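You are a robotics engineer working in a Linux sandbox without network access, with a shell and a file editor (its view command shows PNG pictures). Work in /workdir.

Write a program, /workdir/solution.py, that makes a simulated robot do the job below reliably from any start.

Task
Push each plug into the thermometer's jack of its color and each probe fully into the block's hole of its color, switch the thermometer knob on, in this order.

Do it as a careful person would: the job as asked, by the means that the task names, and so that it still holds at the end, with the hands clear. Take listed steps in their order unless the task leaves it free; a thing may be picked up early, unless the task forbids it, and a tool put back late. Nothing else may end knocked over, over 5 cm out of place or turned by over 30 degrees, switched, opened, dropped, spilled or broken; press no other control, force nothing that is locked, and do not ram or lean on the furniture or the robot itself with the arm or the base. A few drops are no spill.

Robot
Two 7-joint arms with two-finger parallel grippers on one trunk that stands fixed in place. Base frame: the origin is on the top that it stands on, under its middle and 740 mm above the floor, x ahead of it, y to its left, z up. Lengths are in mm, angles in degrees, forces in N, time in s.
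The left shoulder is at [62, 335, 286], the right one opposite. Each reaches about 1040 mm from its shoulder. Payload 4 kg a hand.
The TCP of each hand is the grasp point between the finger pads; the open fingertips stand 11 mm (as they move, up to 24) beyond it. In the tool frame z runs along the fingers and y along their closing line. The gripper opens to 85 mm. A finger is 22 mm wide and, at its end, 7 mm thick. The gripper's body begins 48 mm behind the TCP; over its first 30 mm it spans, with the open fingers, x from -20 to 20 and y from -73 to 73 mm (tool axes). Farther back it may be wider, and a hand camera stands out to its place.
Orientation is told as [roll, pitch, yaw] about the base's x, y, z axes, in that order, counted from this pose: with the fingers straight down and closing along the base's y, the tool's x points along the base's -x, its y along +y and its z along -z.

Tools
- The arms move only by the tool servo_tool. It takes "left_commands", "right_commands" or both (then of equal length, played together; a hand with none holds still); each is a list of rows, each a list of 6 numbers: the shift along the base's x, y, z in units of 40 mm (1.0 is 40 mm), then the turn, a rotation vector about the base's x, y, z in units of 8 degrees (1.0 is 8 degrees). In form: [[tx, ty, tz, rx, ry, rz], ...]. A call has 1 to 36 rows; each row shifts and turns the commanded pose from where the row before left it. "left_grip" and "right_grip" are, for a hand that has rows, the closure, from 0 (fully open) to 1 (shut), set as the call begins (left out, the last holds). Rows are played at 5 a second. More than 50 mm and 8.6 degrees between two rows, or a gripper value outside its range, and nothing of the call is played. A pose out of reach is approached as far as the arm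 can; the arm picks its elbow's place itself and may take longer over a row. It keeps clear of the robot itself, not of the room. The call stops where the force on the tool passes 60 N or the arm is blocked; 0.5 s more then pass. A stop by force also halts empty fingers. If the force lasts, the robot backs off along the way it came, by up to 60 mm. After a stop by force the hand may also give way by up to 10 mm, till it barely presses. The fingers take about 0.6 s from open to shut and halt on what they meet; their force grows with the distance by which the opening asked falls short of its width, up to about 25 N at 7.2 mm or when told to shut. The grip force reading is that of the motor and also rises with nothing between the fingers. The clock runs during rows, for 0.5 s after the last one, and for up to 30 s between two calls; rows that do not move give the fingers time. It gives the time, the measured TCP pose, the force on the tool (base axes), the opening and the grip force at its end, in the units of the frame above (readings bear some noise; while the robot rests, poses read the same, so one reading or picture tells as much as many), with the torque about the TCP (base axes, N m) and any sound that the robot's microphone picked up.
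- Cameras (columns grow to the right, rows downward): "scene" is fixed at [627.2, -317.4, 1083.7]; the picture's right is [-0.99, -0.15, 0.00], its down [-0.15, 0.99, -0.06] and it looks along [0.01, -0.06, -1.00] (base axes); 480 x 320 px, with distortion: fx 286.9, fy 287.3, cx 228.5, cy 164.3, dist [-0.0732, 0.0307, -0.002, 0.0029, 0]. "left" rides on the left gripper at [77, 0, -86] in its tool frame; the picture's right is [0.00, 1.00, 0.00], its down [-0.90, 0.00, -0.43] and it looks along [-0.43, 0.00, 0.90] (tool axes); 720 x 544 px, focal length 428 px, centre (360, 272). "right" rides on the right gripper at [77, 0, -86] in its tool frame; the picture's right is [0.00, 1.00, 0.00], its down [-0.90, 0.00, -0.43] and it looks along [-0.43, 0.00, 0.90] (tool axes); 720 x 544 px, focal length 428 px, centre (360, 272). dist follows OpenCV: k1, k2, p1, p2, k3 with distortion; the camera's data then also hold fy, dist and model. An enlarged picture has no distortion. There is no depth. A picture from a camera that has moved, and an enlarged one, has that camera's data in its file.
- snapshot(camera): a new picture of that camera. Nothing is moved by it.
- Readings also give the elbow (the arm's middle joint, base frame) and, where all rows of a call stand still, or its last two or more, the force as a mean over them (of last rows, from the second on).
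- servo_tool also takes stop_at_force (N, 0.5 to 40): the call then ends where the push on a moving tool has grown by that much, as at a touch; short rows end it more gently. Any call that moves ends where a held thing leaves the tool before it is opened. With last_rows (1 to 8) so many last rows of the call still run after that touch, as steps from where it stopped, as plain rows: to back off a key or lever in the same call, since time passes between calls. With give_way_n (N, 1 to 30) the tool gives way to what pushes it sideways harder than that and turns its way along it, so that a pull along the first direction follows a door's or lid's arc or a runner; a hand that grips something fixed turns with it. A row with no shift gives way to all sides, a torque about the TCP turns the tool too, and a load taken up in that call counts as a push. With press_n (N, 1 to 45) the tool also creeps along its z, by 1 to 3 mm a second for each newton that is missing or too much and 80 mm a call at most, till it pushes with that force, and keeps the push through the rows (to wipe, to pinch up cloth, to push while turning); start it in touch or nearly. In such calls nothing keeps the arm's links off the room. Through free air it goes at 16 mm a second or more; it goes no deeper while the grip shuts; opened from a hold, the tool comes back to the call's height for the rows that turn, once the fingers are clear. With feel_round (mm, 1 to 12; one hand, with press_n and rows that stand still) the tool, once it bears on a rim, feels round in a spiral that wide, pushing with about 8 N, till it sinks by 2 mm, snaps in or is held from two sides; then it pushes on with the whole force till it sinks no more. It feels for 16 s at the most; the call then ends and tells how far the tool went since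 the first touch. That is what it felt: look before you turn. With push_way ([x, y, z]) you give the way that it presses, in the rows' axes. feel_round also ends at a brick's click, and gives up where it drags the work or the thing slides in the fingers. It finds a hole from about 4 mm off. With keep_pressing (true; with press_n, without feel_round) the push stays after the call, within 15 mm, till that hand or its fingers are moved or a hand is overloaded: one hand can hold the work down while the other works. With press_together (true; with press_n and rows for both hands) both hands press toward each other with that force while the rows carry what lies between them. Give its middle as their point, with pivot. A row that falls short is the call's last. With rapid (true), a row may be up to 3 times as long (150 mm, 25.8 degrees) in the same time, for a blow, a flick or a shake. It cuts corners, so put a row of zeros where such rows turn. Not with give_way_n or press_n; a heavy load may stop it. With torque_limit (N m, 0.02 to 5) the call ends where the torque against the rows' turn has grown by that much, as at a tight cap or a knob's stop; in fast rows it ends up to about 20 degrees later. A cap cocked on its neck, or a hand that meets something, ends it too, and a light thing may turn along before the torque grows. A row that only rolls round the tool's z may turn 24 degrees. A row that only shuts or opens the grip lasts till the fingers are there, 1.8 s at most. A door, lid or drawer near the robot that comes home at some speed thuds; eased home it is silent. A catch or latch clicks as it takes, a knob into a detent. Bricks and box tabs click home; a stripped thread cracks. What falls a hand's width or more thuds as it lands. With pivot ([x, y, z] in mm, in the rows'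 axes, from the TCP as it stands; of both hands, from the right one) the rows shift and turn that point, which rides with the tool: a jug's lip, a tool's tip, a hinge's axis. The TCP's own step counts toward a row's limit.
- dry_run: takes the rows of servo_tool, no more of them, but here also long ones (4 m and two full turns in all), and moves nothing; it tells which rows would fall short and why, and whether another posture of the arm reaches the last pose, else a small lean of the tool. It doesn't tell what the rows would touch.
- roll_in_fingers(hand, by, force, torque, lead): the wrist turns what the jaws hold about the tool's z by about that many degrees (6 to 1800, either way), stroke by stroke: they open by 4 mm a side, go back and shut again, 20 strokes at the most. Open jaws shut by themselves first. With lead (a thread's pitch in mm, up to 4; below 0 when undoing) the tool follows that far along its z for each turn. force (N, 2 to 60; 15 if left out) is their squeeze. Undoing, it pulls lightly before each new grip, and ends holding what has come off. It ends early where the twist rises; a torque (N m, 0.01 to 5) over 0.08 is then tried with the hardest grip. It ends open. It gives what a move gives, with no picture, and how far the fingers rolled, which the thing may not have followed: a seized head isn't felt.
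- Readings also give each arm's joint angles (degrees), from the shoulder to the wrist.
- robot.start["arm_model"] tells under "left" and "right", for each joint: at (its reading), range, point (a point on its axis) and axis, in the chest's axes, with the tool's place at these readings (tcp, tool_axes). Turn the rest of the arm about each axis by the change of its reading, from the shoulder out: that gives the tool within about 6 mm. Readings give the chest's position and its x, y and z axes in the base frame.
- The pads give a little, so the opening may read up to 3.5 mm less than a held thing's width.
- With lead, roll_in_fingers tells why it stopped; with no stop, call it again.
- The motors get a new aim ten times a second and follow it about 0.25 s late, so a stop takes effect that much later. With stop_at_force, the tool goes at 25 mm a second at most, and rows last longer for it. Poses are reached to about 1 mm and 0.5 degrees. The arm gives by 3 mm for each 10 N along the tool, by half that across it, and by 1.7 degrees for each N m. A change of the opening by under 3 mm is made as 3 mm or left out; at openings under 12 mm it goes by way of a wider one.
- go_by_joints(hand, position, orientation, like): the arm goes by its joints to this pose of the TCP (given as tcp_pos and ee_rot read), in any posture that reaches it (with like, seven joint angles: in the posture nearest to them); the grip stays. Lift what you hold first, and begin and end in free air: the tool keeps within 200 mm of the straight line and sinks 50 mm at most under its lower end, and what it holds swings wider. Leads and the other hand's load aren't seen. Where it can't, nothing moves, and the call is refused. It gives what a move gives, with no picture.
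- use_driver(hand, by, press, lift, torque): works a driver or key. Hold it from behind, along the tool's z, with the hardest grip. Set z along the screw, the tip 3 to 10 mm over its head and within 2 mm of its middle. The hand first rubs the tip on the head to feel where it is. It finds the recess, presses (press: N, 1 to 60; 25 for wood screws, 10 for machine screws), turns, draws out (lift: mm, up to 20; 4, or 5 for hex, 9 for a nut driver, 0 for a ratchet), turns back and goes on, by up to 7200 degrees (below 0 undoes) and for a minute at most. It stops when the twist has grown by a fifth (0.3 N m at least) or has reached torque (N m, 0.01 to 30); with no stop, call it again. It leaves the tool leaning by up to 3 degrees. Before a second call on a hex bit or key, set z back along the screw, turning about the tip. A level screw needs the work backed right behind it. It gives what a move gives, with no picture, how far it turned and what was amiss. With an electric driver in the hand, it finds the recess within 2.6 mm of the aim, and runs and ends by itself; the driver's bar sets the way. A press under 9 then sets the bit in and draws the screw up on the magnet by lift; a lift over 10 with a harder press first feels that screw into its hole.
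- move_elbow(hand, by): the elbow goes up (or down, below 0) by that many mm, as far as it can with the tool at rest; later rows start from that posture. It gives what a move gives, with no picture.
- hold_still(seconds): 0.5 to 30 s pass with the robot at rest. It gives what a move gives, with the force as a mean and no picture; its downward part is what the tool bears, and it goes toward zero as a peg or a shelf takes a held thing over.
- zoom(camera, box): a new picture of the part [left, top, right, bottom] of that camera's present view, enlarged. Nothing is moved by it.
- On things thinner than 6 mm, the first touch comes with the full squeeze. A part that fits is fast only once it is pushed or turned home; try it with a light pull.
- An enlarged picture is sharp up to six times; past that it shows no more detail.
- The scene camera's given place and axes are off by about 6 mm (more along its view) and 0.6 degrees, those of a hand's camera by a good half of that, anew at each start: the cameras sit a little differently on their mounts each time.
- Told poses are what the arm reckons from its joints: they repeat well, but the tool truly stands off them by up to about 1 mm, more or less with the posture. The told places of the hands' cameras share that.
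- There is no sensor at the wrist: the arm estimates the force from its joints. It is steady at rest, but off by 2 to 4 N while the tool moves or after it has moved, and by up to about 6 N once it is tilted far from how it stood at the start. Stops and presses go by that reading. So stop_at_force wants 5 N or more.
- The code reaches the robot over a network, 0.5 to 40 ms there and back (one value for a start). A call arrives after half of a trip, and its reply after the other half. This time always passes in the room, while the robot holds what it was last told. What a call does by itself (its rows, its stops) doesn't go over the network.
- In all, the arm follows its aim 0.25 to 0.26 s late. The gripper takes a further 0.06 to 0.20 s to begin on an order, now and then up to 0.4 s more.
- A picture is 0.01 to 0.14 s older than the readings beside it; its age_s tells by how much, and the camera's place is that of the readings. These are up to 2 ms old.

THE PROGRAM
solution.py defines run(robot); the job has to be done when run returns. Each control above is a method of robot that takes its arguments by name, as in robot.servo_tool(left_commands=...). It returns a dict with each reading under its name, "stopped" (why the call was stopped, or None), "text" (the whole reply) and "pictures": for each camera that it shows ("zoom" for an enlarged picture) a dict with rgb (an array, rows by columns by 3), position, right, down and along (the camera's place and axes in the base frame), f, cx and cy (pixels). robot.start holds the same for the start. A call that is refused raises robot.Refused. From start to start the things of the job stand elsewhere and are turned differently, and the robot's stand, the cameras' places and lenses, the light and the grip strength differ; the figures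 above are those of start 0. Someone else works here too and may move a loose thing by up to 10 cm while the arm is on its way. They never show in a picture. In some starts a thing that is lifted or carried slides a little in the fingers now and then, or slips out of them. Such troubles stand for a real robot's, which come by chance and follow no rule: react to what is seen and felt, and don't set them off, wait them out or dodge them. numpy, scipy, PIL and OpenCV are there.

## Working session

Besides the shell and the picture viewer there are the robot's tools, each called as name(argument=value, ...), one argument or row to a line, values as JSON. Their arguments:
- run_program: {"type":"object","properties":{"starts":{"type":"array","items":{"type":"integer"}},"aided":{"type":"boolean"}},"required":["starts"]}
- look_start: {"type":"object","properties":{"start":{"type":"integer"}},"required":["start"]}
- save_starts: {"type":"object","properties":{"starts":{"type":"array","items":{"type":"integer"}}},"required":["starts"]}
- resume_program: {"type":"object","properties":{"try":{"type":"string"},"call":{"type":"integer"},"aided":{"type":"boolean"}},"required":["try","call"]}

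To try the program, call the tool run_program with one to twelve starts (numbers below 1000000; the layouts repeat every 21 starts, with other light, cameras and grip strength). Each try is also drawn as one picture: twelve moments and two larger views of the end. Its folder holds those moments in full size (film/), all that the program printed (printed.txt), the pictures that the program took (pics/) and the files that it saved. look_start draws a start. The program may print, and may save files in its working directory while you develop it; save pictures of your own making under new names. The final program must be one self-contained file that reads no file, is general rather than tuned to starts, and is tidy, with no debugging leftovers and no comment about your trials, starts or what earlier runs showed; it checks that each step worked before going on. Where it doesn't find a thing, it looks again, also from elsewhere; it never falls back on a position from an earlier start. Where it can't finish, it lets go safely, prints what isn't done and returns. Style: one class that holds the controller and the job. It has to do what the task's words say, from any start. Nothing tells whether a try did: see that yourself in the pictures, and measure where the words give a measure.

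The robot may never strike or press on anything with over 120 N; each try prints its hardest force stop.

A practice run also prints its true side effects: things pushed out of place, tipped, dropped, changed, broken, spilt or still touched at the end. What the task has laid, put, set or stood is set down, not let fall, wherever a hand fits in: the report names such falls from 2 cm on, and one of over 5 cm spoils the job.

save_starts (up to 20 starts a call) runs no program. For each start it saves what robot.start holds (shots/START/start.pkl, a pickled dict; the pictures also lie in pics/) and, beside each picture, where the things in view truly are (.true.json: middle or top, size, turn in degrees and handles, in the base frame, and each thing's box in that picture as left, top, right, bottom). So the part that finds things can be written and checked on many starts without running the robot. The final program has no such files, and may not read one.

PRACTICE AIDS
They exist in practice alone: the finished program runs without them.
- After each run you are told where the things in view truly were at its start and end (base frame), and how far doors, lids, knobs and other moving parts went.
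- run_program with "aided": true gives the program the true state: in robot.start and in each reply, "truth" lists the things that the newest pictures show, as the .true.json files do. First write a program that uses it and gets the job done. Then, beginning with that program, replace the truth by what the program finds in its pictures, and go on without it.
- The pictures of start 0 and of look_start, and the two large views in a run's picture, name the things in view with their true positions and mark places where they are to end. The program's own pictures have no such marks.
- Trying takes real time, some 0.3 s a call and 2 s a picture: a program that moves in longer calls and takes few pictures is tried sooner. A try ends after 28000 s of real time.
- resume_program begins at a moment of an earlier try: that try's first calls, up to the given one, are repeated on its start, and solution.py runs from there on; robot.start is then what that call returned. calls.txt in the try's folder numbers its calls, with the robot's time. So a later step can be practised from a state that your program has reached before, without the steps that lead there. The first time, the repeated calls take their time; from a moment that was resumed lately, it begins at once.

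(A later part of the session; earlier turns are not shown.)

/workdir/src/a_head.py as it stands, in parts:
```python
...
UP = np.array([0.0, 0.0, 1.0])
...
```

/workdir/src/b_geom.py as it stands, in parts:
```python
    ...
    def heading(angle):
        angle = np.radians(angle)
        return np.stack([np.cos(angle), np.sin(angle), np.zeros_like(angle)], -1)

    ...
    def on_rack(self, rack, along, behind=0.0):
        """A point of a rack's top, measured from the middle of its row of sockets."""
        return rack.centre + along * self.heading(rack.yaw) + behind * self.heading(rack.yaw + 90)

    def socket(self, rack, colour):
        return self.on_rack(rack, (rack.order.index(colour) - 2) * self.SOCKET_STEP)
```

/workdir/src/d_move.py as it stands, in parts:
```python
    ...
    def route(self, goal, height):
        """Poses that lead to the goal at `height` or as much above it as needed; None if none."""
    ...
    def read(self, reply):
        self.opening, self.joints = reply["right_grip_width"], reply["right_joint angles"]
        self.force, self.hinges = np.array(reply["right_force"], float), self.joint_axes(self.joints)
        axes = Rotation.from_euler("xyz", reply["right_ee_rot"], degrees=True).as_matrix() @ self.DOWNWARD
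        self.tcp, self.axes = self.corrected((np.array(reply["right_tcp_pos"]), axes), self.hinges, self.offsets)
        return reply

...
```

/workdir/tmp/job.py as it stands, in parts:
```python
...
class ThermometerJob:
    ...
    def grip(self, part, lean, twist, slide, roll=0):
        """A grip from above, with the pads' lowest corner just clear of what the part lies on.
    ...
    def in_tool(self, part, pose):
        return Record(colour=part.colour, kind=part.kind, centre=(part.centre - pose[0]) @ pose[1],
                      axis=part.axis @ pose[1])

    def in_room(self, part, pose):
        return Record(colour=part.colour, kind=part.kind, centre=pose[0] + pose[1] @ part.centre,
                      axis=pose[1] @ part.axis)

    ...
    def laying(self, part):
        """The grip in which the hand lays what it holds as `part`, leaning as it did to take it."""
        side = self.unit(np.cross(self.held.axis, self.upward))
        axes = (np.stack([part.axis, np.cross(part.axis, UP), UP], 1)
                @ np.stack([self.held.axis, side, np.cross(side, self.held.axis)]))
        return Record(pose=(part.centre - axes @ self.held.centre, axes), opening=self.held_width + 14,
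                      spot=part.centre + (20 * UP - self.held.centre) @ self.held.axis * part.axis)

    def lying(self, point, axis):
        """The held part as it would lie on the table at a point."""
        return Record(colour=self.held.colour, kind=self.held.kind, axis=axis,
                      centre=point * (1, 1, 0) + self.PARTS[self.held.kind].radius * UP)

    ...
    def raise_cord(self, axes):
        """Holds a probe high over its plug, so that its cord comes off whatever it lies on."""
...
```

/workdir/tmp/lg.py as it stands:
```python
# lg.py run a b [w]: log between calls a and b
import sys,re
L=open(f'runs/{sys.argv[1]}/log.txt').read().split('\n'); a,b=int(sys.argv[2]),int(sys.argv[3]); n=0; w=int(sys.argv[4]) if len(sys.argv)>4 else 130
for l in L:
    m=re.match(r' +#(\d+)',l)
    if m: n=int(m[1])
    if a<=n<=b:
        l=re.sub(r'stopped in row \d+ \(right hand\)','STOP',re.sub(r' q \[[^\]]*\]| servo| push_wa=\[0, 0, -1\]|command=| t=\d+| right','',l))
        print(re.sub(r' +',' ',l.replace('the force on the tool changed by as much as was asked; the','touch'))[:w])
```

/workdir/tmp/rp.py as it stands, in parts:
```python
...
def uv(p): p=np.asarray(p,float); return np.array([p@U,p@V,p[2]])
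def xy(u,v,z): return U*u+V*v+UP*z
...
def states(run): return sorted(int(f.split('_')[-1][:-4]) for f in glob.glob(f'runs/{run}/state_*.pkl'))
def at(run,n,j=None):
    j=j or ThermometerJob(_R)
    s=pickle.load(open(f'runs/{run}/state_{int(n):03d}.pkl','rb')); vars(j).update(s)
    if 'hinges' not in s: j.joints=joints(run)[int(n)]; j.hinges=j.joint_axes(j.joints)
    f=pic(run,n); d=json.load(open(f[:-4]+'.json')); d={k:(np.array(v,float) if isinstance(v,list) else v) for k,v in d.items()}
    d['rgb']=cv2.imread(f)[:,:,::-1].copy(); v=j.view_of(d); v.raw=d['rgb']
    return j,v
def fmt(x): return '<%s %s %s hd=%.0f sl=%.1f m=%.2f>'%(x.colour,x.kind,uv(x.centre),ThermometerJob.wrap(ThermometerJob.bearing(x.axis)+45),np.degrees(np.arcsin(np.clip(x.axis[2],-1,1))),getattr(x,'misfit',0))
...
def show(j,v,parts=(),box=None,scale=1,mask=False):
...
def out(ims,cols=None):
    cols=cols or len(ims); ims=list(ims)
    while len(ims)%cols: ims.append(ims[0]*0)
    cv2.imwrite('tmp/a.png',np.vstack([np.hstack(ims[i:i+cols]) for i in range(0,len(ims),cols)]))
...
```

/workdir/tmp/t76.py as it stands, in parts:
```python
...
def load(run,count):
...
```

```bash
cd /workdir && export PYTHONPATH=$PYTHONPATH:tmp; python3 tmp/lg.py 036_start56 352 396 125 | grep -v 'grip=\|snapshot\|truth\|^loose'; python3 tmp/pv.py 036_start56 0.7 3 355 376 378 395 480 483
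```

```text
 #352 13 [621.2 92. 345.8] F [-1.6 1.1 -0.4] w 84.8 
 #354 11 [877.1 67. 301.9] F [-1. 1.6 0.8] w 84.8 
> inspect ((blue,probe))
 #356 8 [937.2 92.5 144.8] F [-1. 0.4 1.4] w 84.8 
< inspect (<blue probe c=[966.5 156.4 7. ] hd=29 sl=0 m=0.05>,<view 357>)
< choose_grip <grip -20 0 0 r0 cost 3>
> hover (<blue probe c=[966.5 156.4 7. ] hd=29 sl=0 m=0.05>,<view 357>,<grip -20 0 0 r0 cost 3>)
 #359 11 [963.6 154.6 82.2] F [-0.9 1.5 1.6] w 44.9 
< hover <blue probe c=[966.5 156.5 7. ] hd=29 sl=0 m=0.07>
> pick (<blue probe c=[966.5 156.5 7. ] hd=29 sl=0 m=0.07>,<grip -20 0 0 r0 cost -1>)
 #362 3 [962.7 154.6 42.9] F [-1.1 0.9 1.2] w 24.8 
 #363 7 stop_at=6 [963.3 154.6 26.2] F [-1.7 1.3 5.4] w 24.8 
 #365 4 [963.5 154.3 68.8] F [-0.6 1.6 0.3] w 13.7 
> lay_down ()
 #366 23 [682.8 130.8 342.6] F [-1.4 1.2 1.3] w 13.2 
 #367 27 [812. 38. 56.] F [-1.6 2. 1.1] w 13.7 
> let_go (<blue probe c=[807.9 39.8 7. ] hd=161 sl=0>)
 #368 12 stop_at=6 [811.9 38.3 26.6] F [-1.8 2.3 0.4] w 13.7 STOP: touch
 #370 4 [821.1 35.2 99.9] F [-0.2 2.9 -1. ] w 28.3 
> park ((red,probe))
> sweep (((red,probe)),2)
 #372 15 [623.2 91. 345.2] F [-1.3 1.4 -1. ] w 85.2 
 #374 11 [876.3 67.2 302.5] F [-1. 1.2 1.2] w 85.2 
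> inspect ((red,probe))
 #376 9 [868.5 110. 144.5] F [ 0.6 2.3 -0.3] w 85.2 
< inspect (<red probe c=[868. 181.6 7. ] hd=-52 sl=0 m=0.05>,<view 377>)
< choose_grip <grip 0 0 0 r0 cost 0>
> hover (<red probe c=[868. 181.6 7. ] hd=-52 sl=0 m=0.05>,<view 377>,<grip 0 0 0 r0 cost 0>)
 #379 25 [866.8 181.2 79.2] F [-0.9 1.2 -0.5] w 45.1 
< hover <red probe c=[868.2 181.5 7. ] hd=-52 sl=0 m=0.07>
> pick (<red probe c=[868.2 181.5 7. ] hd=-52 sl=0 m=0.07>,<grip 0 0 0 r0 cost -1>)
 #382 3 [868.3 181.5 40.2] F [-1.6 0.6 0.1] w 25.2 
 #383 7 stop_at=6 [868.9 181.7 23.9] F [-1.9 -0.1 2.9] w 25.2 
 #385 4 [868.5 181.7 66.8] F [-0.3 2. -1.4] w 13.2 
> lay_down ()
 #386 36 [620.6 139.7 341.9] F [-1.2 0.8 -0.9] w 13.2 
 #387 18 [669.8 43.8 53. ] F [-0.4 0.2 0.6] w 13.2 
> let_go (<red probe c=[670. 44.9 7. ] hd=156 sl=0>)
 #388 12 stop_at=6 [670. 43.9 24.4] F [-1.3 1. 0.8] w 13.2 STOP: touch
 #390 4 [670. 44.2 99.2] F [-0.1 1.8 -2.1] w 28.1 
> park ((yellow,probe))
> sweep (((yellow,probe)),2)
 #392 15 [622.5 91.6 345.9] F [-1.4 1. -0.3] w 85.2 
 #394 8 [740.8 66. 302.5] F [-1.3 1.8 1.2] w 85.2 
> inspect ((yellow,probe))
 #396 9 [861.8 23.5 144.9] F [-1. 0.8 0.1] w 85.2 
```

View /workdir/tmp/a.png

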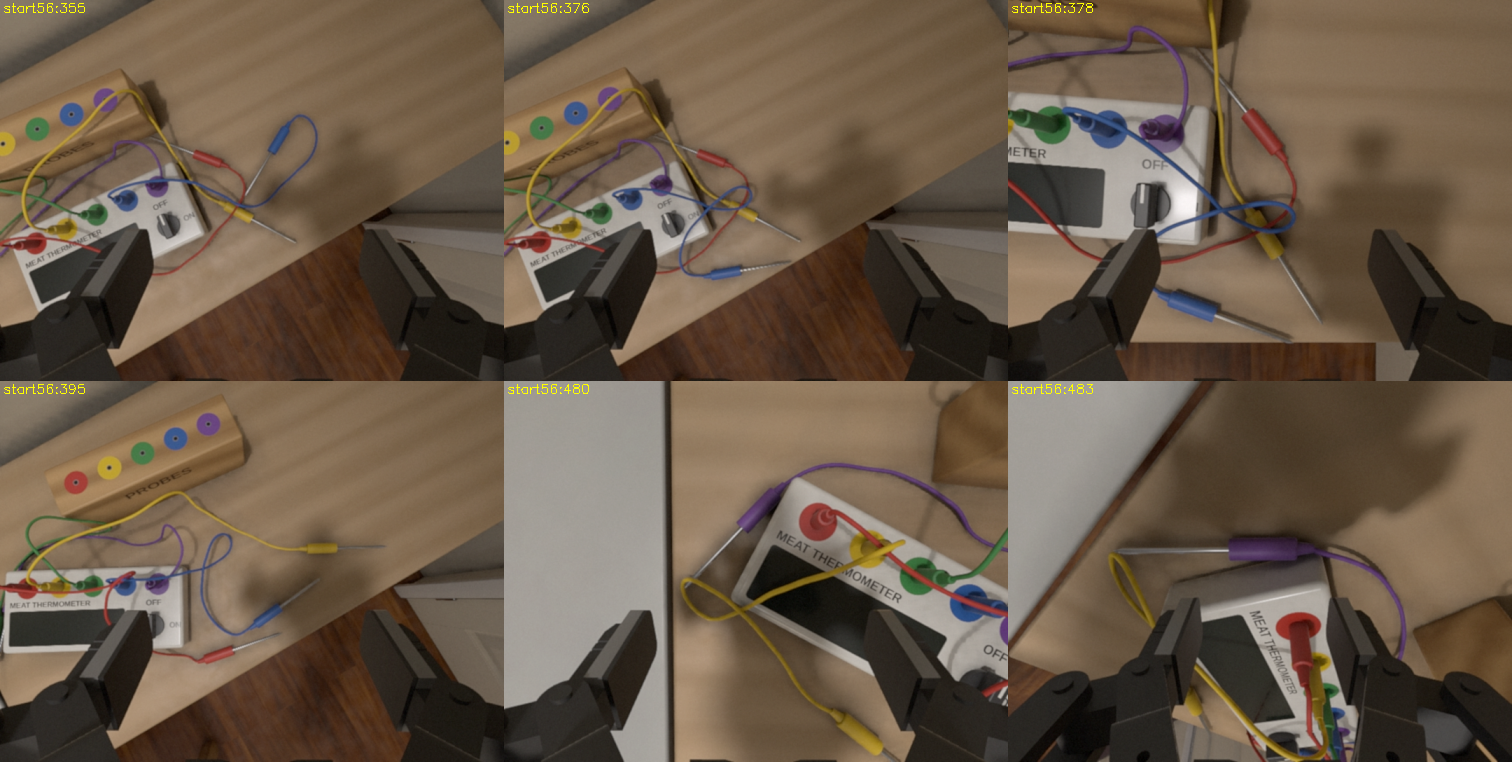

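```bash
cd /workdir && export PYTHONPATH=$PYTHONPATH:tmp; ls runs/036_start56 | grep -v state; ls runs/036_start56/film; sed -n 384,389p runs/036_start56/calls.txt | cut -c1-400; grep -n '#38[5-9] ' runs/036_start56/log.txt | cut -c1-200
```

```text
calls.txt
film
film.png
log.txt
pics
printed.txt
solution.py
00_0s.png
01_45s.png
02_96s.png
03_135s.png
04_209s.png
05_292s.png
06_451s.png
07_625s.png
08_774s.png
09_907s.png
10_1120s.png
11_1275s.png
384 646.0 s servo_tool
385 647.3 s servo_tool
386 655.5 s servo_tool
387 659.6 s servo_tool
388 662.5 s servo_tool
389 664.0 s servo_tool
589:    #385 t=647 servo command=4 [868.5 181.7  66.8] q [-15  69 -10  32   9  79 -87] F [-0.3  2.  -1.4] w 13.2 
591:    #386 t=656 servo command=36 [620.6 139.7 341.9] q [-34  36 -66  70  32  93  86] F [-1.2  0.8 -0.9] w 13.2 
592:    #387 t=660 servo command=18 [669.8  43.8  53. ] q [-46  52 -53 102  52  53  81] F [-0.4  0.2  0.6] w 13.2 
594:    #388 t=662 servo command=12 stop_at=6 [670.   43.9  24.4] q [-45  55 -50 103  55  50  78] F [-1.3  1.   0.8] w 13.2 stopped in row 12 (right hand): the force on the tool changed by as much as 
595:    #389 t=664 servo command=3 grip=0.67 [670.1  44.   24.4] q [-45  55 -50 103  55  50  78] F [-1.   1.5  0.1] w 28.1 
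```

```bash
cd /workdir && export PYTHONPATH=$PYTHONPATH:tmp; cat > tmp/t79.py <<'EOF'
from rp import *
run='036_start56'
j,v=at(run,380); part=j.loose['red','probe']; print(fmt(part))
g=j.grip(part,0,0,0); j.held=j.in_tool(part,g.pose); j.source=part; j.upward=g.pose[1][2]; j.held_width=14; j.opening=13.2
j.tcp,j.axes=g.pose[0]+43*UP,g.pose[1]
lay=j.laying(j.lying(xy(670,45,7),j.heading(156-45)))
def trav(goal,h):
    for p in j.route(goal,h): 
        q=j.in_room(j.held,p); print(uv(p[0]),fmt(q),np.linalg.norm(q.centre+30*q.axis-j.socket(j.racks['plug'],'red')-40*UP).round())
j.travel=trav
j.raise_cord(lay.pose[1])
print(uv(j.socket(j.racks['plug'],'red')),uv(j.on_rack(j.racks['plug'],*j.KNOB_PLACE)))
out([show(*at(run,n),scale=0.8) for n in (373,377,380,393)],2)
EOF
python3 tmp/t79.py | awk 'NR%2==1'
```

```text
<red probe [868.  181.6   7. ] hd=-52 sl=0.0 m=0.05>
[866.5 180.7 108.5] <red probe [866.5 180.7  90.8] hd=-52 sl=0.0 m=0.00> 259.0
[858.9 175.9 149.2] <red probe [858.9 175.9 131.5] hd=-52 sl=0.0 m=0.00> 258.0
[847.9 170.  190. ] <red probe [847.9 170.  172.3] hd=-52 sl=0.0 m=0.00> 260.0
[841.3 173.5 192.4] <red probe [841.3 173.5 174.7] hd=-37 sl=0.0 m=0.00> 259.0
[814.7 165.4 194.8] <red probe [814.7 165.4 177.1] hd=-22 sl=0.0 m=0.00> 240.0
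[788.  157.2 197.2] <red probe [788.  157.2 179.5] hd=-7 sl=0.0 m=0.00> 219.0
[761.4 149.1 199.6] <red probe [761.4 149.1 181.9] hd=7 sl=0.0 m=0.00> 198.0
[734.7 141.  202. ] <red probe [734.7 141.  184.3] hd=22 sl=0.0 m=0.00> 177.0
[708.1 132.8 204.4] <red probe [708.1 132.8 186.7] hd=37 sl=0.0 m=0.00> 157.0
[697.1 133.5 221.5] <red probe [697.1 133.5 203.8] hd=52 sl=0.0 m=0.00> 159.0
[686.2 134.2 238.6] <red probe [686.2 134.2 220.9] hd=67 sl=0.0 m=0.00> 165.0
[675.2 134.8 255.7] <red probe [675.2 134.8 238. ] hd=82 sl=0.0 m=0.00> 173.0
[664.3 135.5 272.8] <red probe [664.3 135.5 255.1] hd=96 sl=0.0 m=0.00> 185.0
[653.3 136.2 289.9] <red probe [653.3 136.2 272.2] hd=111 sl=0.0 m=0.00> 200.0
[642.3 136.9 306.9] <red probe [642.3 136.9 289.2] hd=126 sl=0.0 m=0.00> 217.0
[631.4 137.5 324. ] <red probe [631.4 137.5 306.3] hd=141 sl=0.0 m=0.00> 236.0
[620.4 138.2 341.1] <red probe [620.4 138.2 323.4] hd=156 sl=0.0 m=0.00> 255.0
[629.1 189.2  34. ] [786.9 125.5  34. ]
```

View /workdir/tmp/a.png

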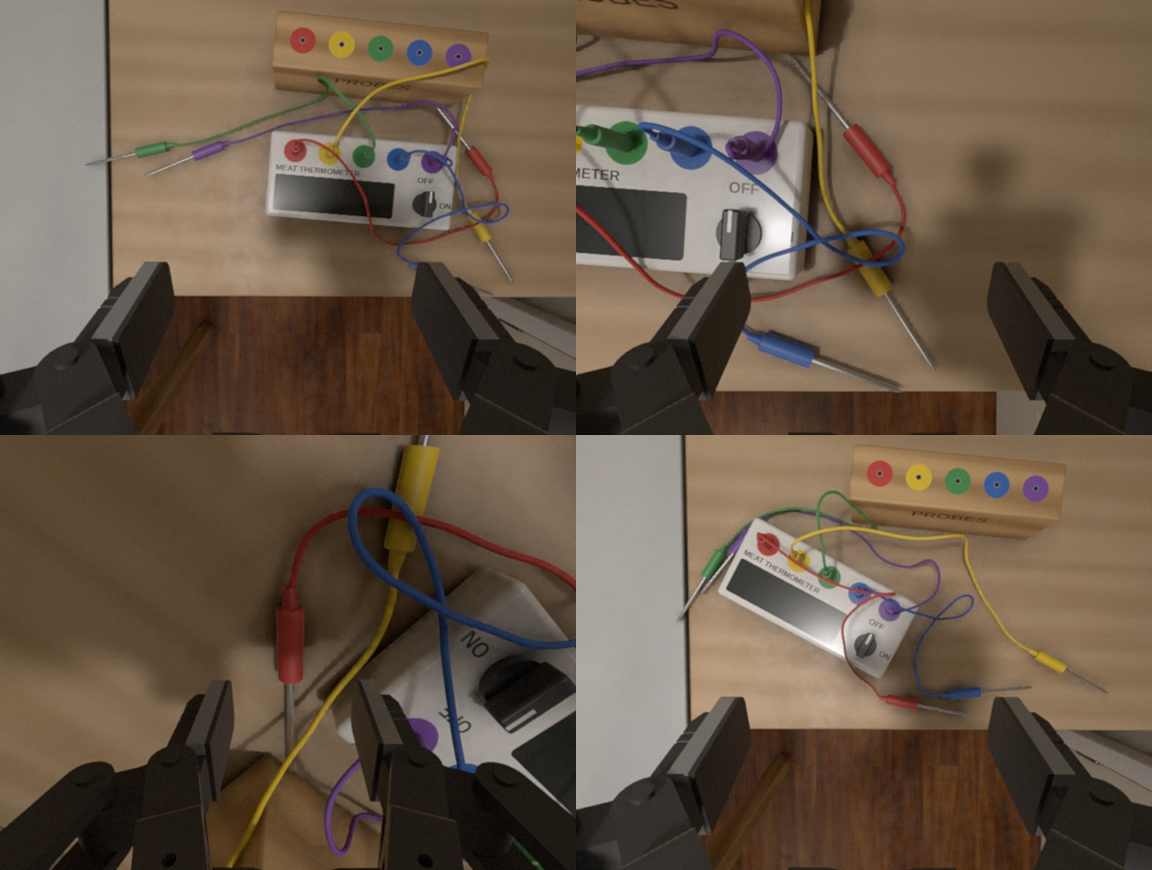

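```bash
cd /workdir && export PYTHONPATH=$PYTHONPATH:tmp; grep -h -A12 '^> pick.*<grip [-0-9]* -\?90 ' runs/0[23]*/log.txt | grep '^> pick\|grip=1.0' | sed 's/c=.*<grip/ /; s/t=.*F/ F/' | cut -c1-100 | paste - - | head -20; python3 tmp/lg.py 036_start61 340 560 125 | grep '^> \(park\|let_go\|install\|seat\)\|thud\|^loose' | sed 's/ sl=[-0-9]* m=[.0-9]*//g' | cut -c1-150; grep -n 'blue probe' runs/036_start61/log.txt | grep loose | sed 's/.*\(<blue probe[^>]*>\).*/\1/' | uniq
```

```text
> pick (<yellow probe   0 -90 -6 r0 cost -1>)	    #178  F [2.4 1.7 3. ] w 40.1 
> pick (<purple probe   15 90 -6 r0 cost -1>)	    #487  F [-2.6  0.8  8.8] w 0.0 stopped in row 3 (right hand): the force on the tool passed its l
> pick (<purple probe   0 90 0 r0 cost -1>)	    #504  F [-4.5 -2.5 11.6] w 0.0 stopped in row 4 (right hand): the held thing left the tool; the 
> pick (<green plug   -25 -90 6 r0 cost -1>)	    #80  F [0.2 1.4 1.9] w 0.0 
> pick (<green plug   25 90 -6 r0 cost -1>)	    #104  F [-0.8 -0.8  0.9] w 0.0 
> seat ()
> park ((blue,probe))
loose (<red probe c=[890.1 97.4 7. ] hd=117>,<yellow probe c=[861.5 128.5 7. ] hd=116>,<green probe 
> let_go (<blue probe c=[988.5 50.2 7. ] hd=157 sl=0>)
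> park ((red,probe))
loose (<red probe c=[888.3 96.9 7. ] hd=118>,<yellow probe c=[860.9 128.6 7. ] hd=116>,<green probe 
> let_go (<red probe c=[530.9 35. 7. ] hd=-3 sl=0>)
> park ((yellow,probe))
loose (<red probe c=[532.8 41.3 7. ] hd=6>,<yellow probe c=[860.9 129. 7. ] hd=115>,<green probe c=[4
> let_go (<yellow probe c=[879.6 99. 7. ] hd=117 sl=0>)
> install ((green,probe))
loose (<red probe c=[533.2 41.5 7. ] hd=7>,<yellow probe c=[883.7 100.2 7. ] hd=117>,<green probe c=[
> seat ()
> install ((purple,probe))
loose (<red probe c=[533.1 41.4 7. ] hd=7>,<yellow probe c=[883.6 100.2 7. ] hd=117>,<purple probe c=
> seat ()
> install ((yellow,probe))
loose (<red probe c=[533.3 41.7 7. ] hd=7>,<yellow probe c=[884.4 100.7 7. ] hd=117>)
> seat ()
<blue probe c=[1027.7  144.1    7. ] hd=99 sl=-0 m=0.05>
<blue probe c=[1026.2  143.8    7. ] hd=99 sl=-0 m=0.05>
<blue probe c=[947.7  90.3   7. ] hd=179 sl=0 m=0.06>
<blue probe c=[947.7  91.4   7. ] hd=179 sl=0 m=0.05>
<blue probe c=[1001.9   65.8    7. ] hd=116 sl=0 m=0.05>
```

```bash
cd /workdir && export PYTHONPATH=$PYTHONPATH:tmp; awk '/^ +#/{match($0,/#[0-9]+/); n=substr($0,RSTART+1,RLENGTH-1)} /^> (park|install)/{printf "%s %s; ",n,$3} /^loose/{printf "%s%s ",n,($0~/blue probe/)?"B":"-"}' runs/036_start61/log.txt | cut -c1-900; echo; python3 - <<'EOF'
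from rp import *
for n in states('036_start61'):
    if 380<n<470:
        s=pickle.load(open(f'runs/036_start61/state_{n:03d}.pkl','rb')); t=s['truth'].get('blue probe'); print(n,uv(t['centre']),end='; ')
EOF
```

```text
15B 15 ((purple,plug)); 18- 59 ((green,plug)); 65- 82 ((green,plug)); 88- 106 ((yellow,plug)); 112- 173 ((red,plug)); 179- 236 ((blue,plug)); 244B 312 ((green,plug)); 321B 376 ((blue,probe)); 381B 396 ((red,probe)); 401B 417 ((yellow,probe)); 422- 439 ((green,probe)); 442- 485 ((purple,probe)); 491- 530 ((yellow,probe)); 547- 598 ((red,probe)); 604- 654 ((blue,probe)); 689- 701- 713- 725- 725 ((blue,probe)); 760- 772- 784- 796- 817 ((blue,probe)); 852- 864- 876- 888- 888 ((blue,probe)); 904- 916- 928- 940- 943 ((blue,probe)); 959- 971- 983- 995- 995 ((blue,probe)); 1011- 1023- 1035- 1047- 

381 [975.8  90.5   7. ]; 383 [975.8  90.5   7. ]; 386 [975.8  90.5   7. ]; 399 [1014.7   38.9    7. ]; 401 [1014.7   38.9    7. ]; 403 [1014.7   38.9    7. ]; 406 [1014.7   38.9    7. ]; 420 [ 699.3   -9.2 -251. ]; 422 [ 699.3   -9.2 -251. ]; 424 [ 699.3   -9.2 -251. ]; 427 [ 699.3   -9.2 -251. ]; 442 [ 699.3   -9.2 -251. ]; 444 [ 699.3   -9.2 -251. ]; 447 [ 699.3   -9.2 -251. ]; 455 [ 699.3   -9.2 -251. ]; 457 [ 699.3   -9.2 -251. ]; 462 [ 699.3   -9.2 -251. ]; 
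```

```bash
cd /workdir && export PYTHONPATH=$PYTHONPATH:tmp; python3 tmp/pv.py 036_start61 0.7 3 381 401 403 420 422 442; python3 tmp/lg.py 036_start61 406 417 100 | grep -v grip=
```

```text
 #406 snapshot
< hover <red probe c=[888.7 96.2 7. ] hd=119 sl=0 m=0.09>
 truth [903. 70. 7.] hd 299.0 tilt 90 err [ 0.1 -0.1 -0. ]
> pick (<red probe c=[888.7 96.2 7. ] hd=119 sl=0 m=0.09>,<grip 0 0 -62 r0 cost -1>)
 #408 3 [918.7 41.2 41.2] F [0.1 1.6 1.3] w 15.3 
 #409 7 stop_at=6 [918.7 41.6 24.5] F [0.4 2.8 4.2] w 15.3 STOP: touch 
 #410 1 [918.8 41.7 24.5] F [0.7 3. 3.8] w 15.3 
 #412 4 [918.2 41.6 70.3] F [ 1.2 -0.4 0.1] w 4.1 
> lay_down ()
 #413 29 [502.8 112.2 341.2] F [ 1.6 -1. 1.2] w 4.1 
 #414 17 [468.3 39.1 55.3] F [0.5 0.5 1.4] w 4.1 
> let_go (<red probe c=[530.9 35. 7. ] hd=-3 sl=0>)
 #415 12 stop_at=6 [468.6 39.1 24.6] F [ 2.1 -0.8 1.1] w 4.1 STOP: touch
 #417 4 [468.9 38.7 99.7] F [-0.5 -0.8 0.4] w 18.1 
> park ((yellow,probe))
```

View /workdir/tmp/a.png

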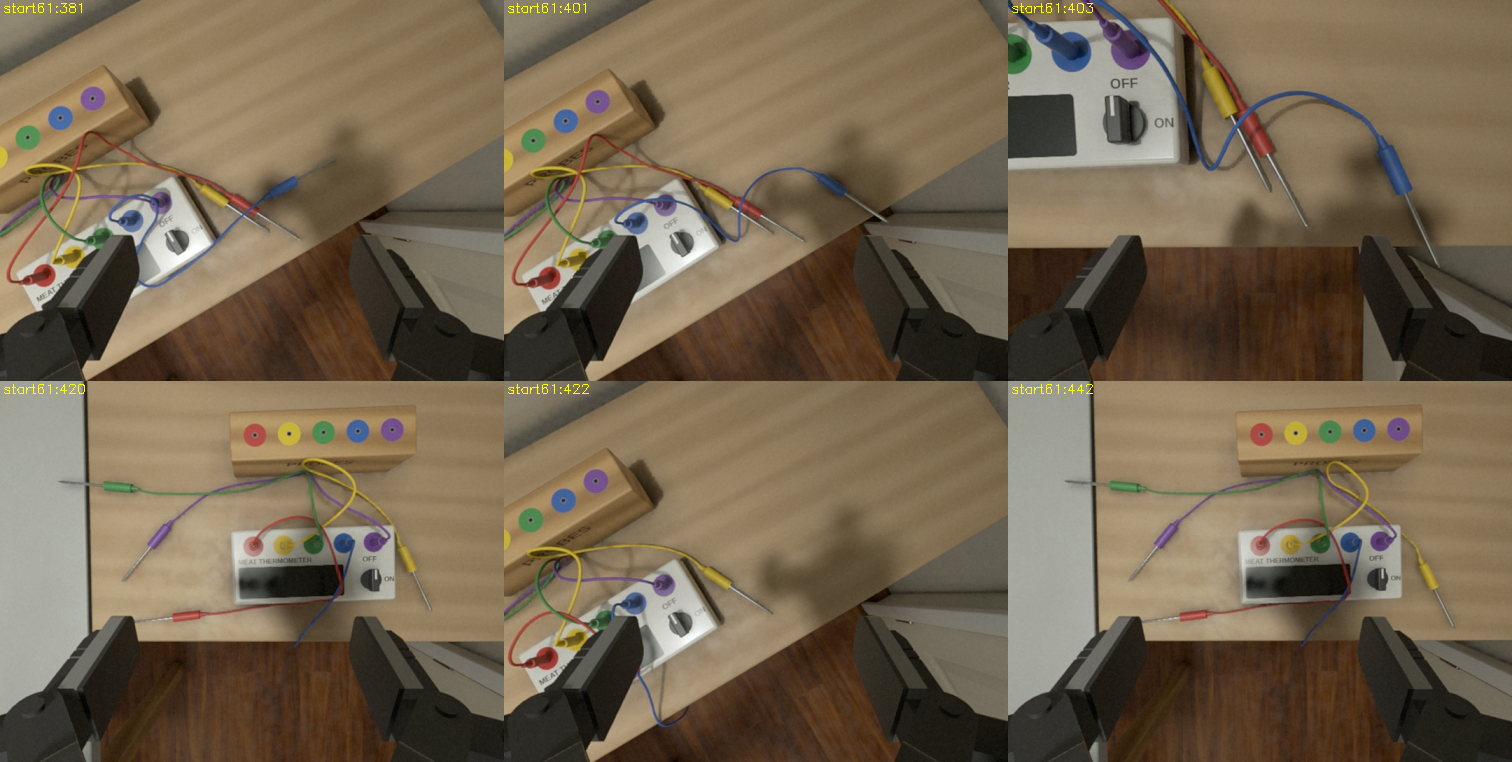

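```bash
cd /workdir && export PYTHONPATH=$PYTHONPATH:tmp; cat > tmp/t80.py <<'EOF'
import sys,re
for run in sys.argv[1:]:
    L=open(f'runs/{run}/log.txt').read().split('\n'); o=[]
    P=r'<%s %s c=\[ *(\S+) +(\S+) +(\S+) *\] hd=(\S+)'
    for i,l in enumerate(L):
        m=re.match(r'> let_go \('+P%(r'(\w+)','(probe)'),l)
        if m:
            seen=[]
            for k in L[i+1:]:
                if k.startswith('> pick (<%s probe'%m[1]): break
                s=(k.startswith('loose') or k.startswith('< inspect')) and re.search(P%(m[1],'probe'),k)
                if s: seen.append('%.0f,%.0f,%s'%(float(s[1]),float(s[2]),s[4]))
            o.append('%s %.0f,%.0f,%s > %s'%(m[1][0],float(m[3]),float(m[4]),m[6],' > '.join(seen[:1]+seen[-1:])))
    print(run[-2:],' | '.join(o[:4]))
EOF
python3 tmp/t80.py 036_start{44,52,53,55,56,57,59,60,61,62}; cat tmp/ov.py | head -30
```

```text
44 b 954,74,147 > 954,74,146 > 657,158,-58 | r 746,63,157 > 744,61,153 > 745,60,153 | y 815,63,162 > 811,55,164 > 812,53,146
52 b 784,54,158 > 786,62,158 > 781,43,109 | r 741,51,158 > 738,51,148 > 739,51,150 | y 810,51,163 > 809,48,154 > 810,48,154
53 b 966,82,158 > 972,93,149 > 972,92,149 | r 768,35,163 > 768,32,163 > 767,35,159 | y 810,37,163 > 806,23,163 > 807,24,161
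55 b 981,121,164 > 986,131,155 > 976,97,-160 | r 774,55,164 > 774,58,179 > 774,57,-176 | y 815,55,164 > 822,53,156 > 820,52,154
56 b 808,40,161 > 809,37,159 > 752,52,-175 | r 670,45,156 > 669,40,168 > 670,40,169 | y 546,68,142 > 543,64,141 > 542,63,142 | g 415,98,32 > 412,98,38 > 412,98,38
57 b 949,91,154 > 951,91,156 > 928,112,142 | r 815,53,149 > 813,51,151 > 814,51,150 | y 720,40,164 > 720,35,145 > 722,34,145 | p 590,38,14 > 592,32,20 > 592,32,20
59 b 962,108,156 > 960,104,154 > 881,176,141 | r 777,64,161 > 781,74,168 > 782,73,168 | y 729,49,161 > 728,48,159 > 728,47,159
60 b 946,80,158 > 951,87,150 > 953,87,150 | r 545,36,8 > 547,36,9 > 546,37,9 | y 862,39,173 > 860,24,-173 > 861,24,-173
61 b 988,50,157 > 1002,66,116 > 1002,66,116 | r 531,35,-3 > 533,41,6 > 534,41,7 | y 880,99,117 > 884,100,117 > 885,101,117
62 b 992,85,160 > 996,94,157 > 776,114,-175 | r 764,38,165 > 767,10,-165 > 770,6,-166 | y 902,51,156 > 907,62,135 > 908,62,135
# ov.py scale cols pattern run...: rectified first picture after each log line matching pattern ('END' = last picture)
from rp import *
box=[a for a in sys.argv if a.startswith('box=')]; sys.argv=[a for a in sys.argv if a not in box]
u0,u1,w0,w1,z=map(int,box[0][4:].split(',')) if box else (-330,300,-200,170,0)
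scale,cols,pat=float(sys.argv[1]),int(sys.argv[2]),sys.argv[3]; ims=[]
for run in sys.argv[4:]:
  L=open(f'runs/{run}/log.txt').read().split('\n')
  k=max(i for i,l in enumerate(L) if 'snapshot' in l); L.insert(k,'END')
  for i,l in enumerate(L):
    if re.match(pat,l):
        n=next(int(re.match(r' +#(\d+)',k)[1]) for k in L[i:] if 'snapshot' in k)
        j,v=at(run,n); c=j.racks['plug'].centre+z*UP
        u,w=np.meshgrid(np.arange(u0,u1,1/scale),np.arange(w1,w0,-1/scale))
        g=c+u[...,None]*U+w[...,None]*V
        im=cv2.convertScaleAbs(j.sample(v,v.raw,g)[:,:,::-1].copy(),alpha=1.35); cv2.putText(im,f'{run[9:]}:{n} '+re.sub(r'\W+',' ',l),(3,12),0,0.45,(0,255,255),1); ims.append(im)
out(ims,cols)
```

```bash
cd /workdir && export PYTHONPATH=$PYTHONPATH:tmp; python3 tmp/ov.py 0.62 3 '> sweep \(\(\(red,plug' 036_start{44,52,53,55,56,57,59,60,62} box=-380,420,-230,170,0; grep -h '^< lead_order' runs/036*/log.txt
```

```text
< lead_order (purple,green,yellow,red,blue)
< lead_order (purple,green,yellow,red,blue)
< lead_order (purple,green,yellow,red,blue)
< lead_order (purple,green,yellow,red,blue)
< lead_order (purple,green,yellow,red,blue)
< lead_order (purple,green,yellow,red,blue)
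< lead_order (purple,green,yellow,red,blue)
< lead_order (purple,green,yellow,red,blue)
< lead_order (purple,green,yellow,red,blue)
< lead_order (purple,green,yellow,red,blue)
< lead_order (purple,green,yellow,red,blue)
< lead_order (purple,green,yellow,red,blue)
```

View /workdir/tmp/a.png

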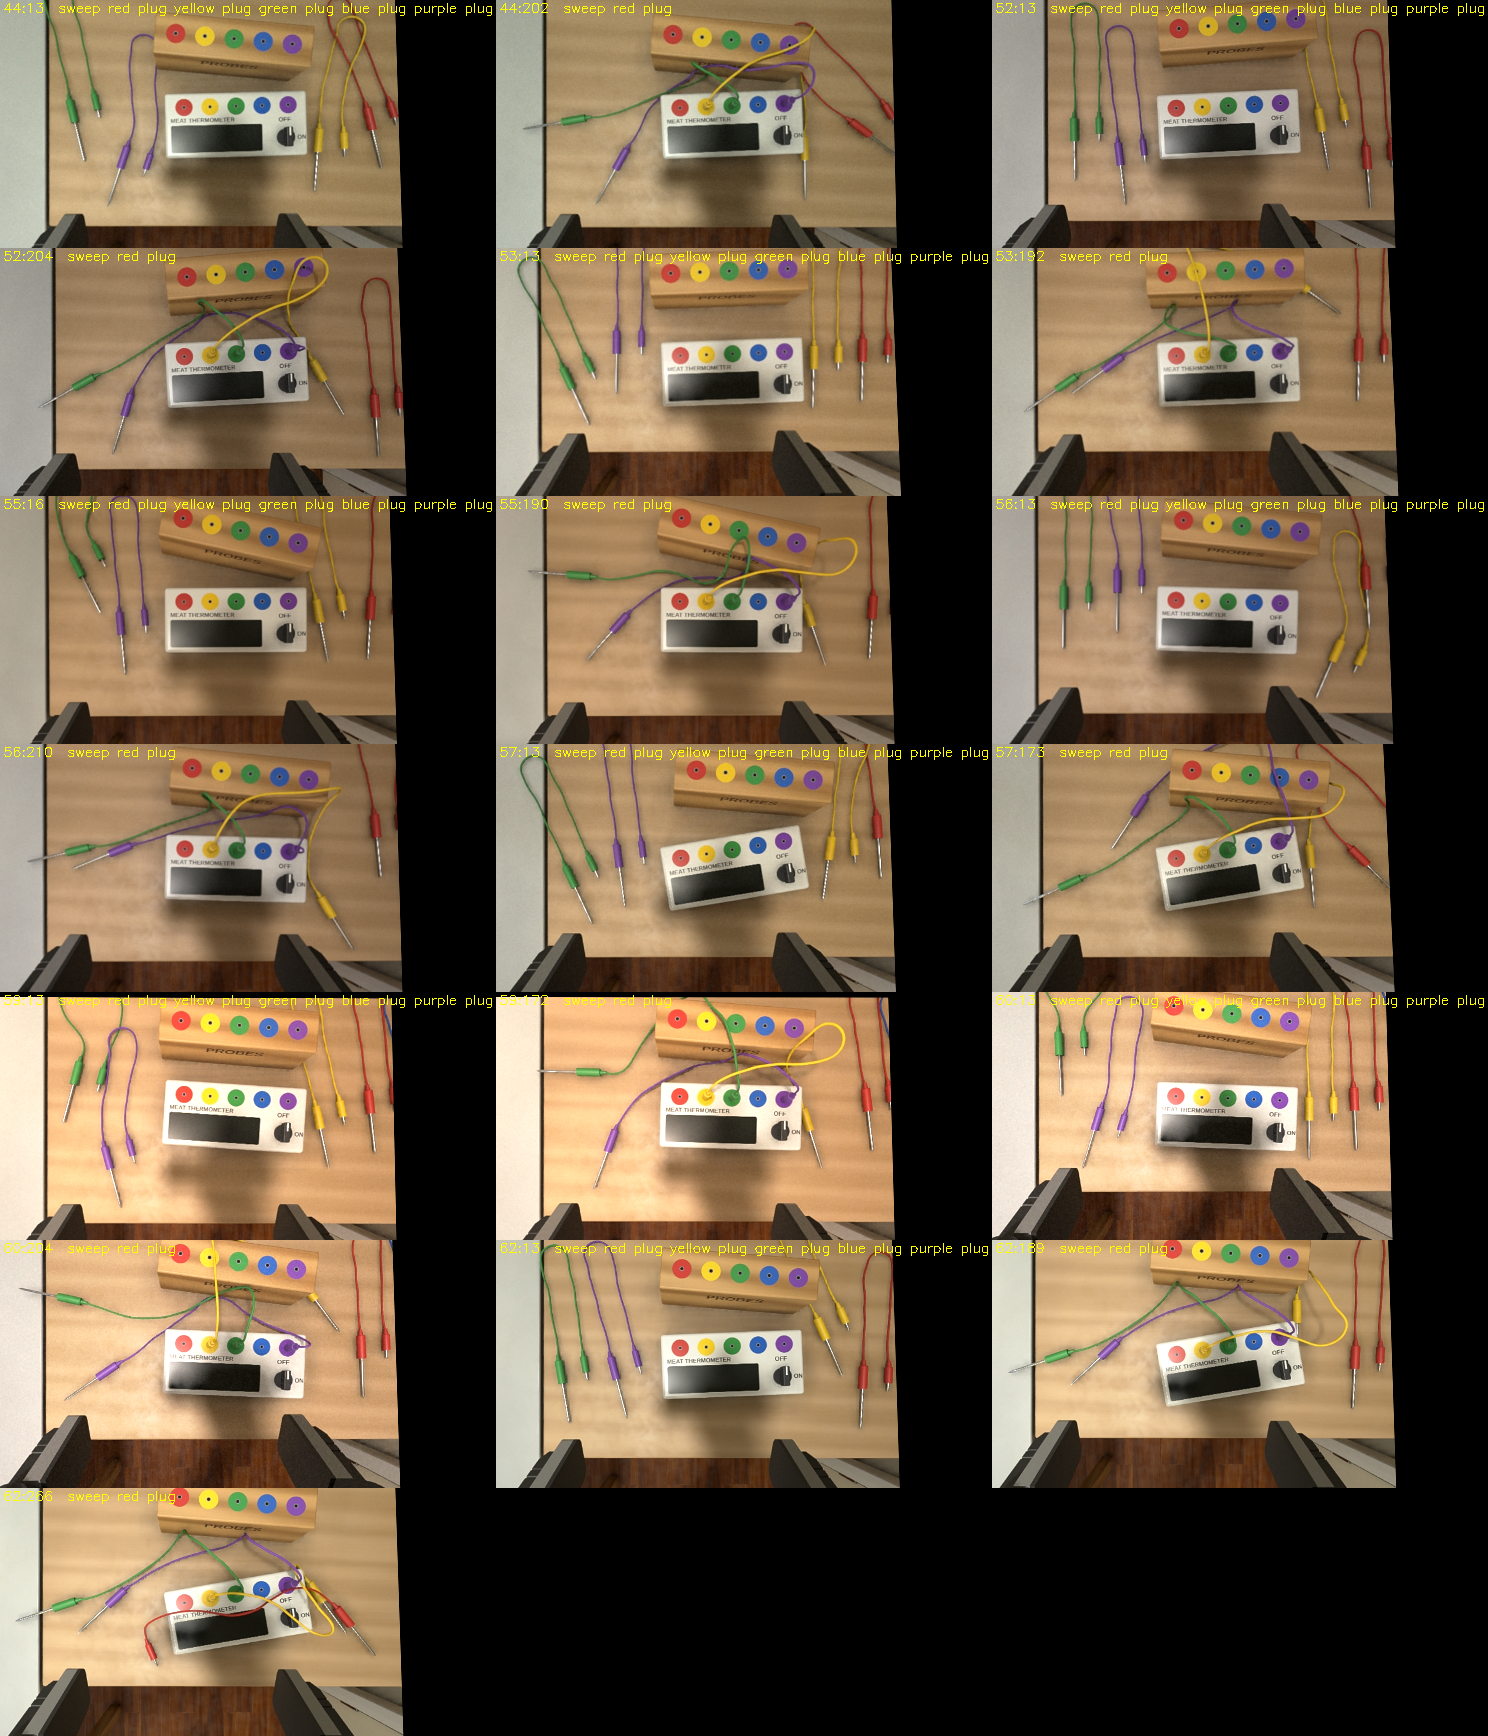

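```bash
cd /workdir && export PYTHONPATH=$PYTHONPATH:tmp; grep -B12 -m1 '^!! seat' runs/036_start62/log.txt | cut -c1-210; grep -B8 -m1 '^!! lay_down' runs/036_start62/log.txt | cut -c1-210;  grep -B8 '^!! lay_down' runs/036_start52/log.txt | cut -c1-210
```

```text
> seat ()
    #214 t=380 servo command=25 [620.7  39.7 160.9] q [ 112 -126   26  132  -91 -104  175] F [1.6 0.6 0.9] w 11.9 
    #215 t=381 servo command=2 [620.3  39.8 190.1] q [ 108 -119   31  131  -94  -97  172] F [ 1.   1.3 -1.6] w 11.9 
    #217 t=382 go_by hand=right positio=[467.0, -410.8, 190.0] orienta=[-2.5000000000000098, 55.3, -144.8] like=[107.8, -118.8, 31.2, 130.8, -94.5, -97.2, 172.0] [620.3  39.7 190. ] q [ 104 -117   36  131  -95 
    #218 t=383 servo command=6 [620.8  40.  168.8] q [ 116 -126   20  131  -92 -108  175] F [ 1.5  0.5 -0.3] w 11.9 
    #219 t=384 servo command=2 [620.1  39.8 189.8] q [ 114 -121   23  130  -94 -105  173] F [ 2.1  1.3 -3.1] w 11.9 
    #222 t=385 servo command=6 [620.5  38.8 172.8] q [ 118 -126   17  131  -92 -110  175] F [1.5 1.3 0.2] w 11.9 
    #223 t=386 servo command=1 [620.4  39.7 190. ] q [ 115 -122   20  131  -94 -106  173] F [ 1.8  1.1 -2.2] w 11.9 
    #226 t=387 servo command=6 [620.5  39.5 175.3] q [ 119 -126   15  131  -92 -112  175] F [ 1.8  0.7 -0.1] w 11.9 
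    #227 t=388 servo command=1 [620.4  39.2 189.7] q [ 117 -123   18  130  -94 -108  174] F [ 1.4  1.1 -1.8] w 11.9 
    #230 t=388 servo command=6 [620.6  39.2 175.6] q [ 120 -126   14  131  -92 -112  175] F [ 1.1  0.4 -0.4] w 11.9 
    #231 t=389 servo command=1 [620.6  39.3 190.3] q [ 117 -123   18  130  -94 -109  173] F [ 1.1  0.6 -2.1] w 11.9 
!! seat the hand does not get where it is sent
    #243 t=397 servo command=1 [585.3  57.3 189.8] q [ 131  -85   50  119 -103 -118  176] F [-0.5 -0.5 -0.8] w 11.9 
    #245 t=398 go_by hand=right positio=[454.4, -373.1, 190.0] orienta=[10.800000000000015, 4.999999999999995, -111.2] like=[131.4, -85.3, 50.5, 118.6, -103.0, -117.5, 175.6] [585.2  57.4 189.6] q [ 131  -85   
    #246 t=399 servo command=11 [581.6  59.  182.5] q [ 133  -84   54  119 -103 -118  175] F [-0.2 -0.8  0.5] w 11.9 
    #247 t=400 servo command=1 [581.   58.8 190.3] q [ 133  -83   53  118 -104 -118  175] F [-0.6 -0.4 -2.3] w 11.9 
    #249 t=400 go_by hand=right positio=[453.0, -369.5, 190.0] orienta=[10.500000000000009, 1.6000000000000023, -110.29999999999995] like=[133.0, -82.9, 53.3, 118.0, -103.9, -117.5, 175.3] [581.   58.8 189.9] q
    #250 t=401 servo command=11 [578.8  60.2 182.9] q [ 135  -82   56  118 -104 -118  175] F [-0.4 -0.4  0.5] w 11.9 
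    #251 t=402 servo command=1 [577.8  59.7 189.9] q [ 134  -81   56  118 -105 -118  175] F [-0.1 -0.6 -1.6] w 11.9 
    #253 t=403 go_by hand=right positio=[451.8, -366.7, 190.0] orienta=[10.39999999999999, -1.400000000000002, -109.30000000000003] like=[134.4, -80.9, 55.8, 117.5, -104.6, -117.5, 175.3] [578.5  60.  189.7] q 
!! lay_down the hand does not get where it is sent
    #356 t=582 servo command=1 [748.5 154.4 323.9] q [  36   80  137   85   95 -102 -175] F [-0.5 -0.6 -0.7] w 13.2 
    #358 t=583 go_by hand=right positio=[638.5, -420.1, 323.9] orienta=[0.4000000000000006, 35.000000000000014, 129.8] like=[36.1, 80.2, 136.6, 84.8, 95.3, -101.9, -175.3] [748.5 154.4 324. ] q [  36   80  137 
    #359 t=584 servo command=5 [748.5 154.4 324. ] q [  36   80  137   85   95 -102 -175] F [-0.5 -0.6 -0.7] w 13.2 
    #360 t=585 servo command=1 [748.5 154.4 324. ] q [  36   80  137   85   95 -102 -175] F [-0.5 -0.6 -0.7] w 13.2 
    #362 t=585 go_by hand=right positio=[638.5, -420.1, 324.0] orienta=[0.4000000000000006, 35.000000000000014, 129.8] like=[36.1, 80.2, 136.6, 84.8, 95.3, -101.9, -175.3] [748.5 154.4 324. ] q [  36   80  137 
    #363 t=586 servo command=5 [748.5 154.4 324. ] q [  36   80  137   85   95 -102 -175] F [-0.6 -0.6 -0.7] w 13.2 
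    #364 t=587 servo command=1 [748.5 154.4 324. ] q [  36   80  137   85   95 -102 -175] F [-0.5 -0.6 -0.7] w 13.2 
    #366 t=588 go_by hand=right positio=[638.5, -420.1, 324.0] orienta=[0.4000000000000006, 35.000000000000014, 129.8] like=[36.1, 80.2, 136.6, 84.8, 95.3, -101.9, -175.3] [748.5 154.4 324. ] q [  36   80  137 
!! lay_down the hand does not get where it is sent
--
    #376 t=594 servo command=1 [748.5 154.4 324. ] q [  36   80  137   85   95 -102 -175] F [-0.5 -0.6 -0.7] w 13.2 
    #378 t=595 go_by hand=right positio=[638.5, -420.1, 324.0] orienta=[0.4000000000000006, 35.000000000000014, 129.8] like=[36.1, 80.2, 136.6, 84.8, 95.3, -101.9, -175.3] [748.5 154.4 324. ] q [  36   80  137 
    #379 t=596 servo command=5 [748.5 154.4 324. ] q [  36   80  137   85   95 -102 -175] F [-0.5 -0.6 -0.7] w 13.2 
    #380 t=596 servo command=1 [748.5 154.4 324. ] q [  36   80  137   85   95 -102 -175] F [-0.5 -0.7 -0.7] w 13.2 
    #382 t=597 go_by hand=right positio=[638.5, -420.1, 324.0] orienta=[0.4000000000000006, 35.000000000000014, 129.8] like=[36.1, 80.2, 136.6, 84.8, 95.3, -101.9, -175.3] [748.5 154.4 324. ] q [  36   80  137 
    #383 t=598 servo command=5 [748.5 154.4 324. ] q [  36   80  137   85   95 -102 -175] F [-0.5 -0.6 -0.7] w 13.2 
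    #384 t=599 servo command=1 [748.5 154.4 324. ] q [  36   80  137   85   95 -102 -175] F [-0.5 -0.6 -0.7] w 13.2 
    #386 t=599 go_by hand=right positio=[638.5, -420.1, 324.0] orienta=[0.4000000000000006, 35.000000000000014, 129.8] like=[36.1, 80.2, 136.6, 84.8, 95.3, -101.9, -175.3] [748.5 154.4 324. ] q [  36   80  137 
!! lay_down the hand does not get where it is sent
```

```bash
cd /workdir && export PYTHONPATH=$PYTHONPATH:tmp; q(){ awk -v a=$2 -v b=$3 '/^ +#/{match($0,/#[0-9]+/); n=substr($0,RSTART+1,RLENGTH-1)+0} n>=a&&n<=b&&(/^> (pick|seat|lay|sweep|hover)/||(/ q \[/&&!/grip=/&&!/command=[1-4] /))' runs/$1/log.txt | sed 's/ t=[0-9]*//; s/ F .*//; s/hand=right.*like/like/; s/  */ /g' | cut -c1-130; }; q 036_start62 186 214; q 036_start52 326 352; grep -l elbow runs/*/log.txt | head
```

```text
> sweep (((red,plug)))
 #188 servo command=8 [625.4 92.7 346.6] q [-70 25 -73 90 8 65 45]
 #190 servo command=15 [953.3 81.7 143.4] q [-46 62 -46 51 26 59 37]
> hover (<red plug c=[983.5 146.5 6. ] hd=88 sl=0 m=0.05>,<view 191>,<grip -35 0 0 r0 cost 5>)
 #193 servo command=10 [983.2 138.9 82.1] q [-40 81 -54 23 20 72 71]
> pick (<red plug c=[983.6 146.5 6. ] hd=88 sl=0 m=0.06>,<grip -35 0 0 r0 cost -1>)
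 #197 servo command=7 stop_at=6 [983.4 139.2 25.6] q [-41 85 -53 24 20 67 74]
> lay_down ()
 #200 servo command=27 [529.3 85.6 55.9] q [ 34 38 4 129 -110 -35 23]
 #201 servo command=13 stop_at=6 [529.7 85.9 26.1] q [ 36 44 6 129 -103 -32 15]
 #204 servo command=25 [535.1 11.5 144.3] q [ 101 -78 66 135 -109 -75 164]
> hover (<red plug c=[534.4 88.8 6. ] hd=-7 sl=-0 m=0.05>,<view 205>,<grip 33 0 6 r0 cost 0>)
 #207 servo command=21 [547.7 87.3 81.4] q [ 127 -71 107 94 -143 -77 101]
> pick (<red plug c=[534.9 87.8 10.1] hd=-10 sl=17 m=0.17>,<grip 33 0 6 r0 cost -1>)
 #211 servo command=7 stop_at=6 [540.7 86.8 30.7] q [ 131 -63 114 110 -128 -58 84]
> seat ()
 #214 servo command=25 [620.7 39.7 160.9] q [ 112 -126 26 132 -91 -104 175]
 #329 servo command=10 [695. 74.3 118. ] q [-58 48 -21 112 113 -45 -33]
> sweep (((blue,probe)),2)
 #332 servo command=10 [606.1 89.5 345.8] q [ -14 8 7 95 156 -68 -107]
 #334 servo command=11 [859.6 65.1 301.9] q [ -23 31 15 74 144 -60 -116]
 #336 servo command=9 [946.5 107.4 144.7] q [ -22 56 16 52 145 -61 -116]
> hover (<blue probe c=[976.9 172.4 7. ] hd=-85 sl=0 m=0.06>,<view 337>,<grip -35 165 0 r0 cost 23>)
 #339 servo command=9 [975.3 166.2 81.9] q [-29 69 5 39 138 -62 -98]
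> pick (<blue probe c=[976.7 172.4 7. ] hd=-85 sl=0 m=0.06>,<grip -35 165 0 r0 cost -1>)
 #344 servo command=7 stop_at=6 [975.4 166.3 25.5] q [-28 73 5 40 136 -57 -95]
> lay_down ()
 #347 servo command=22 [751.2 156.2 323.4] q [ 39 76 130 85 100 -95 -176]
 #350 go_by like=[39.0, 76.6, 130.1, 84.7, 100.2, -95.3, -175.6] [751.2 156.3 323.4] q [ 37 79 134 85 97 -99 -175]
 #351 servo command=5 [748.5 154.4 324. ] q [ 36 81 137 85 95 -103 -175]
```

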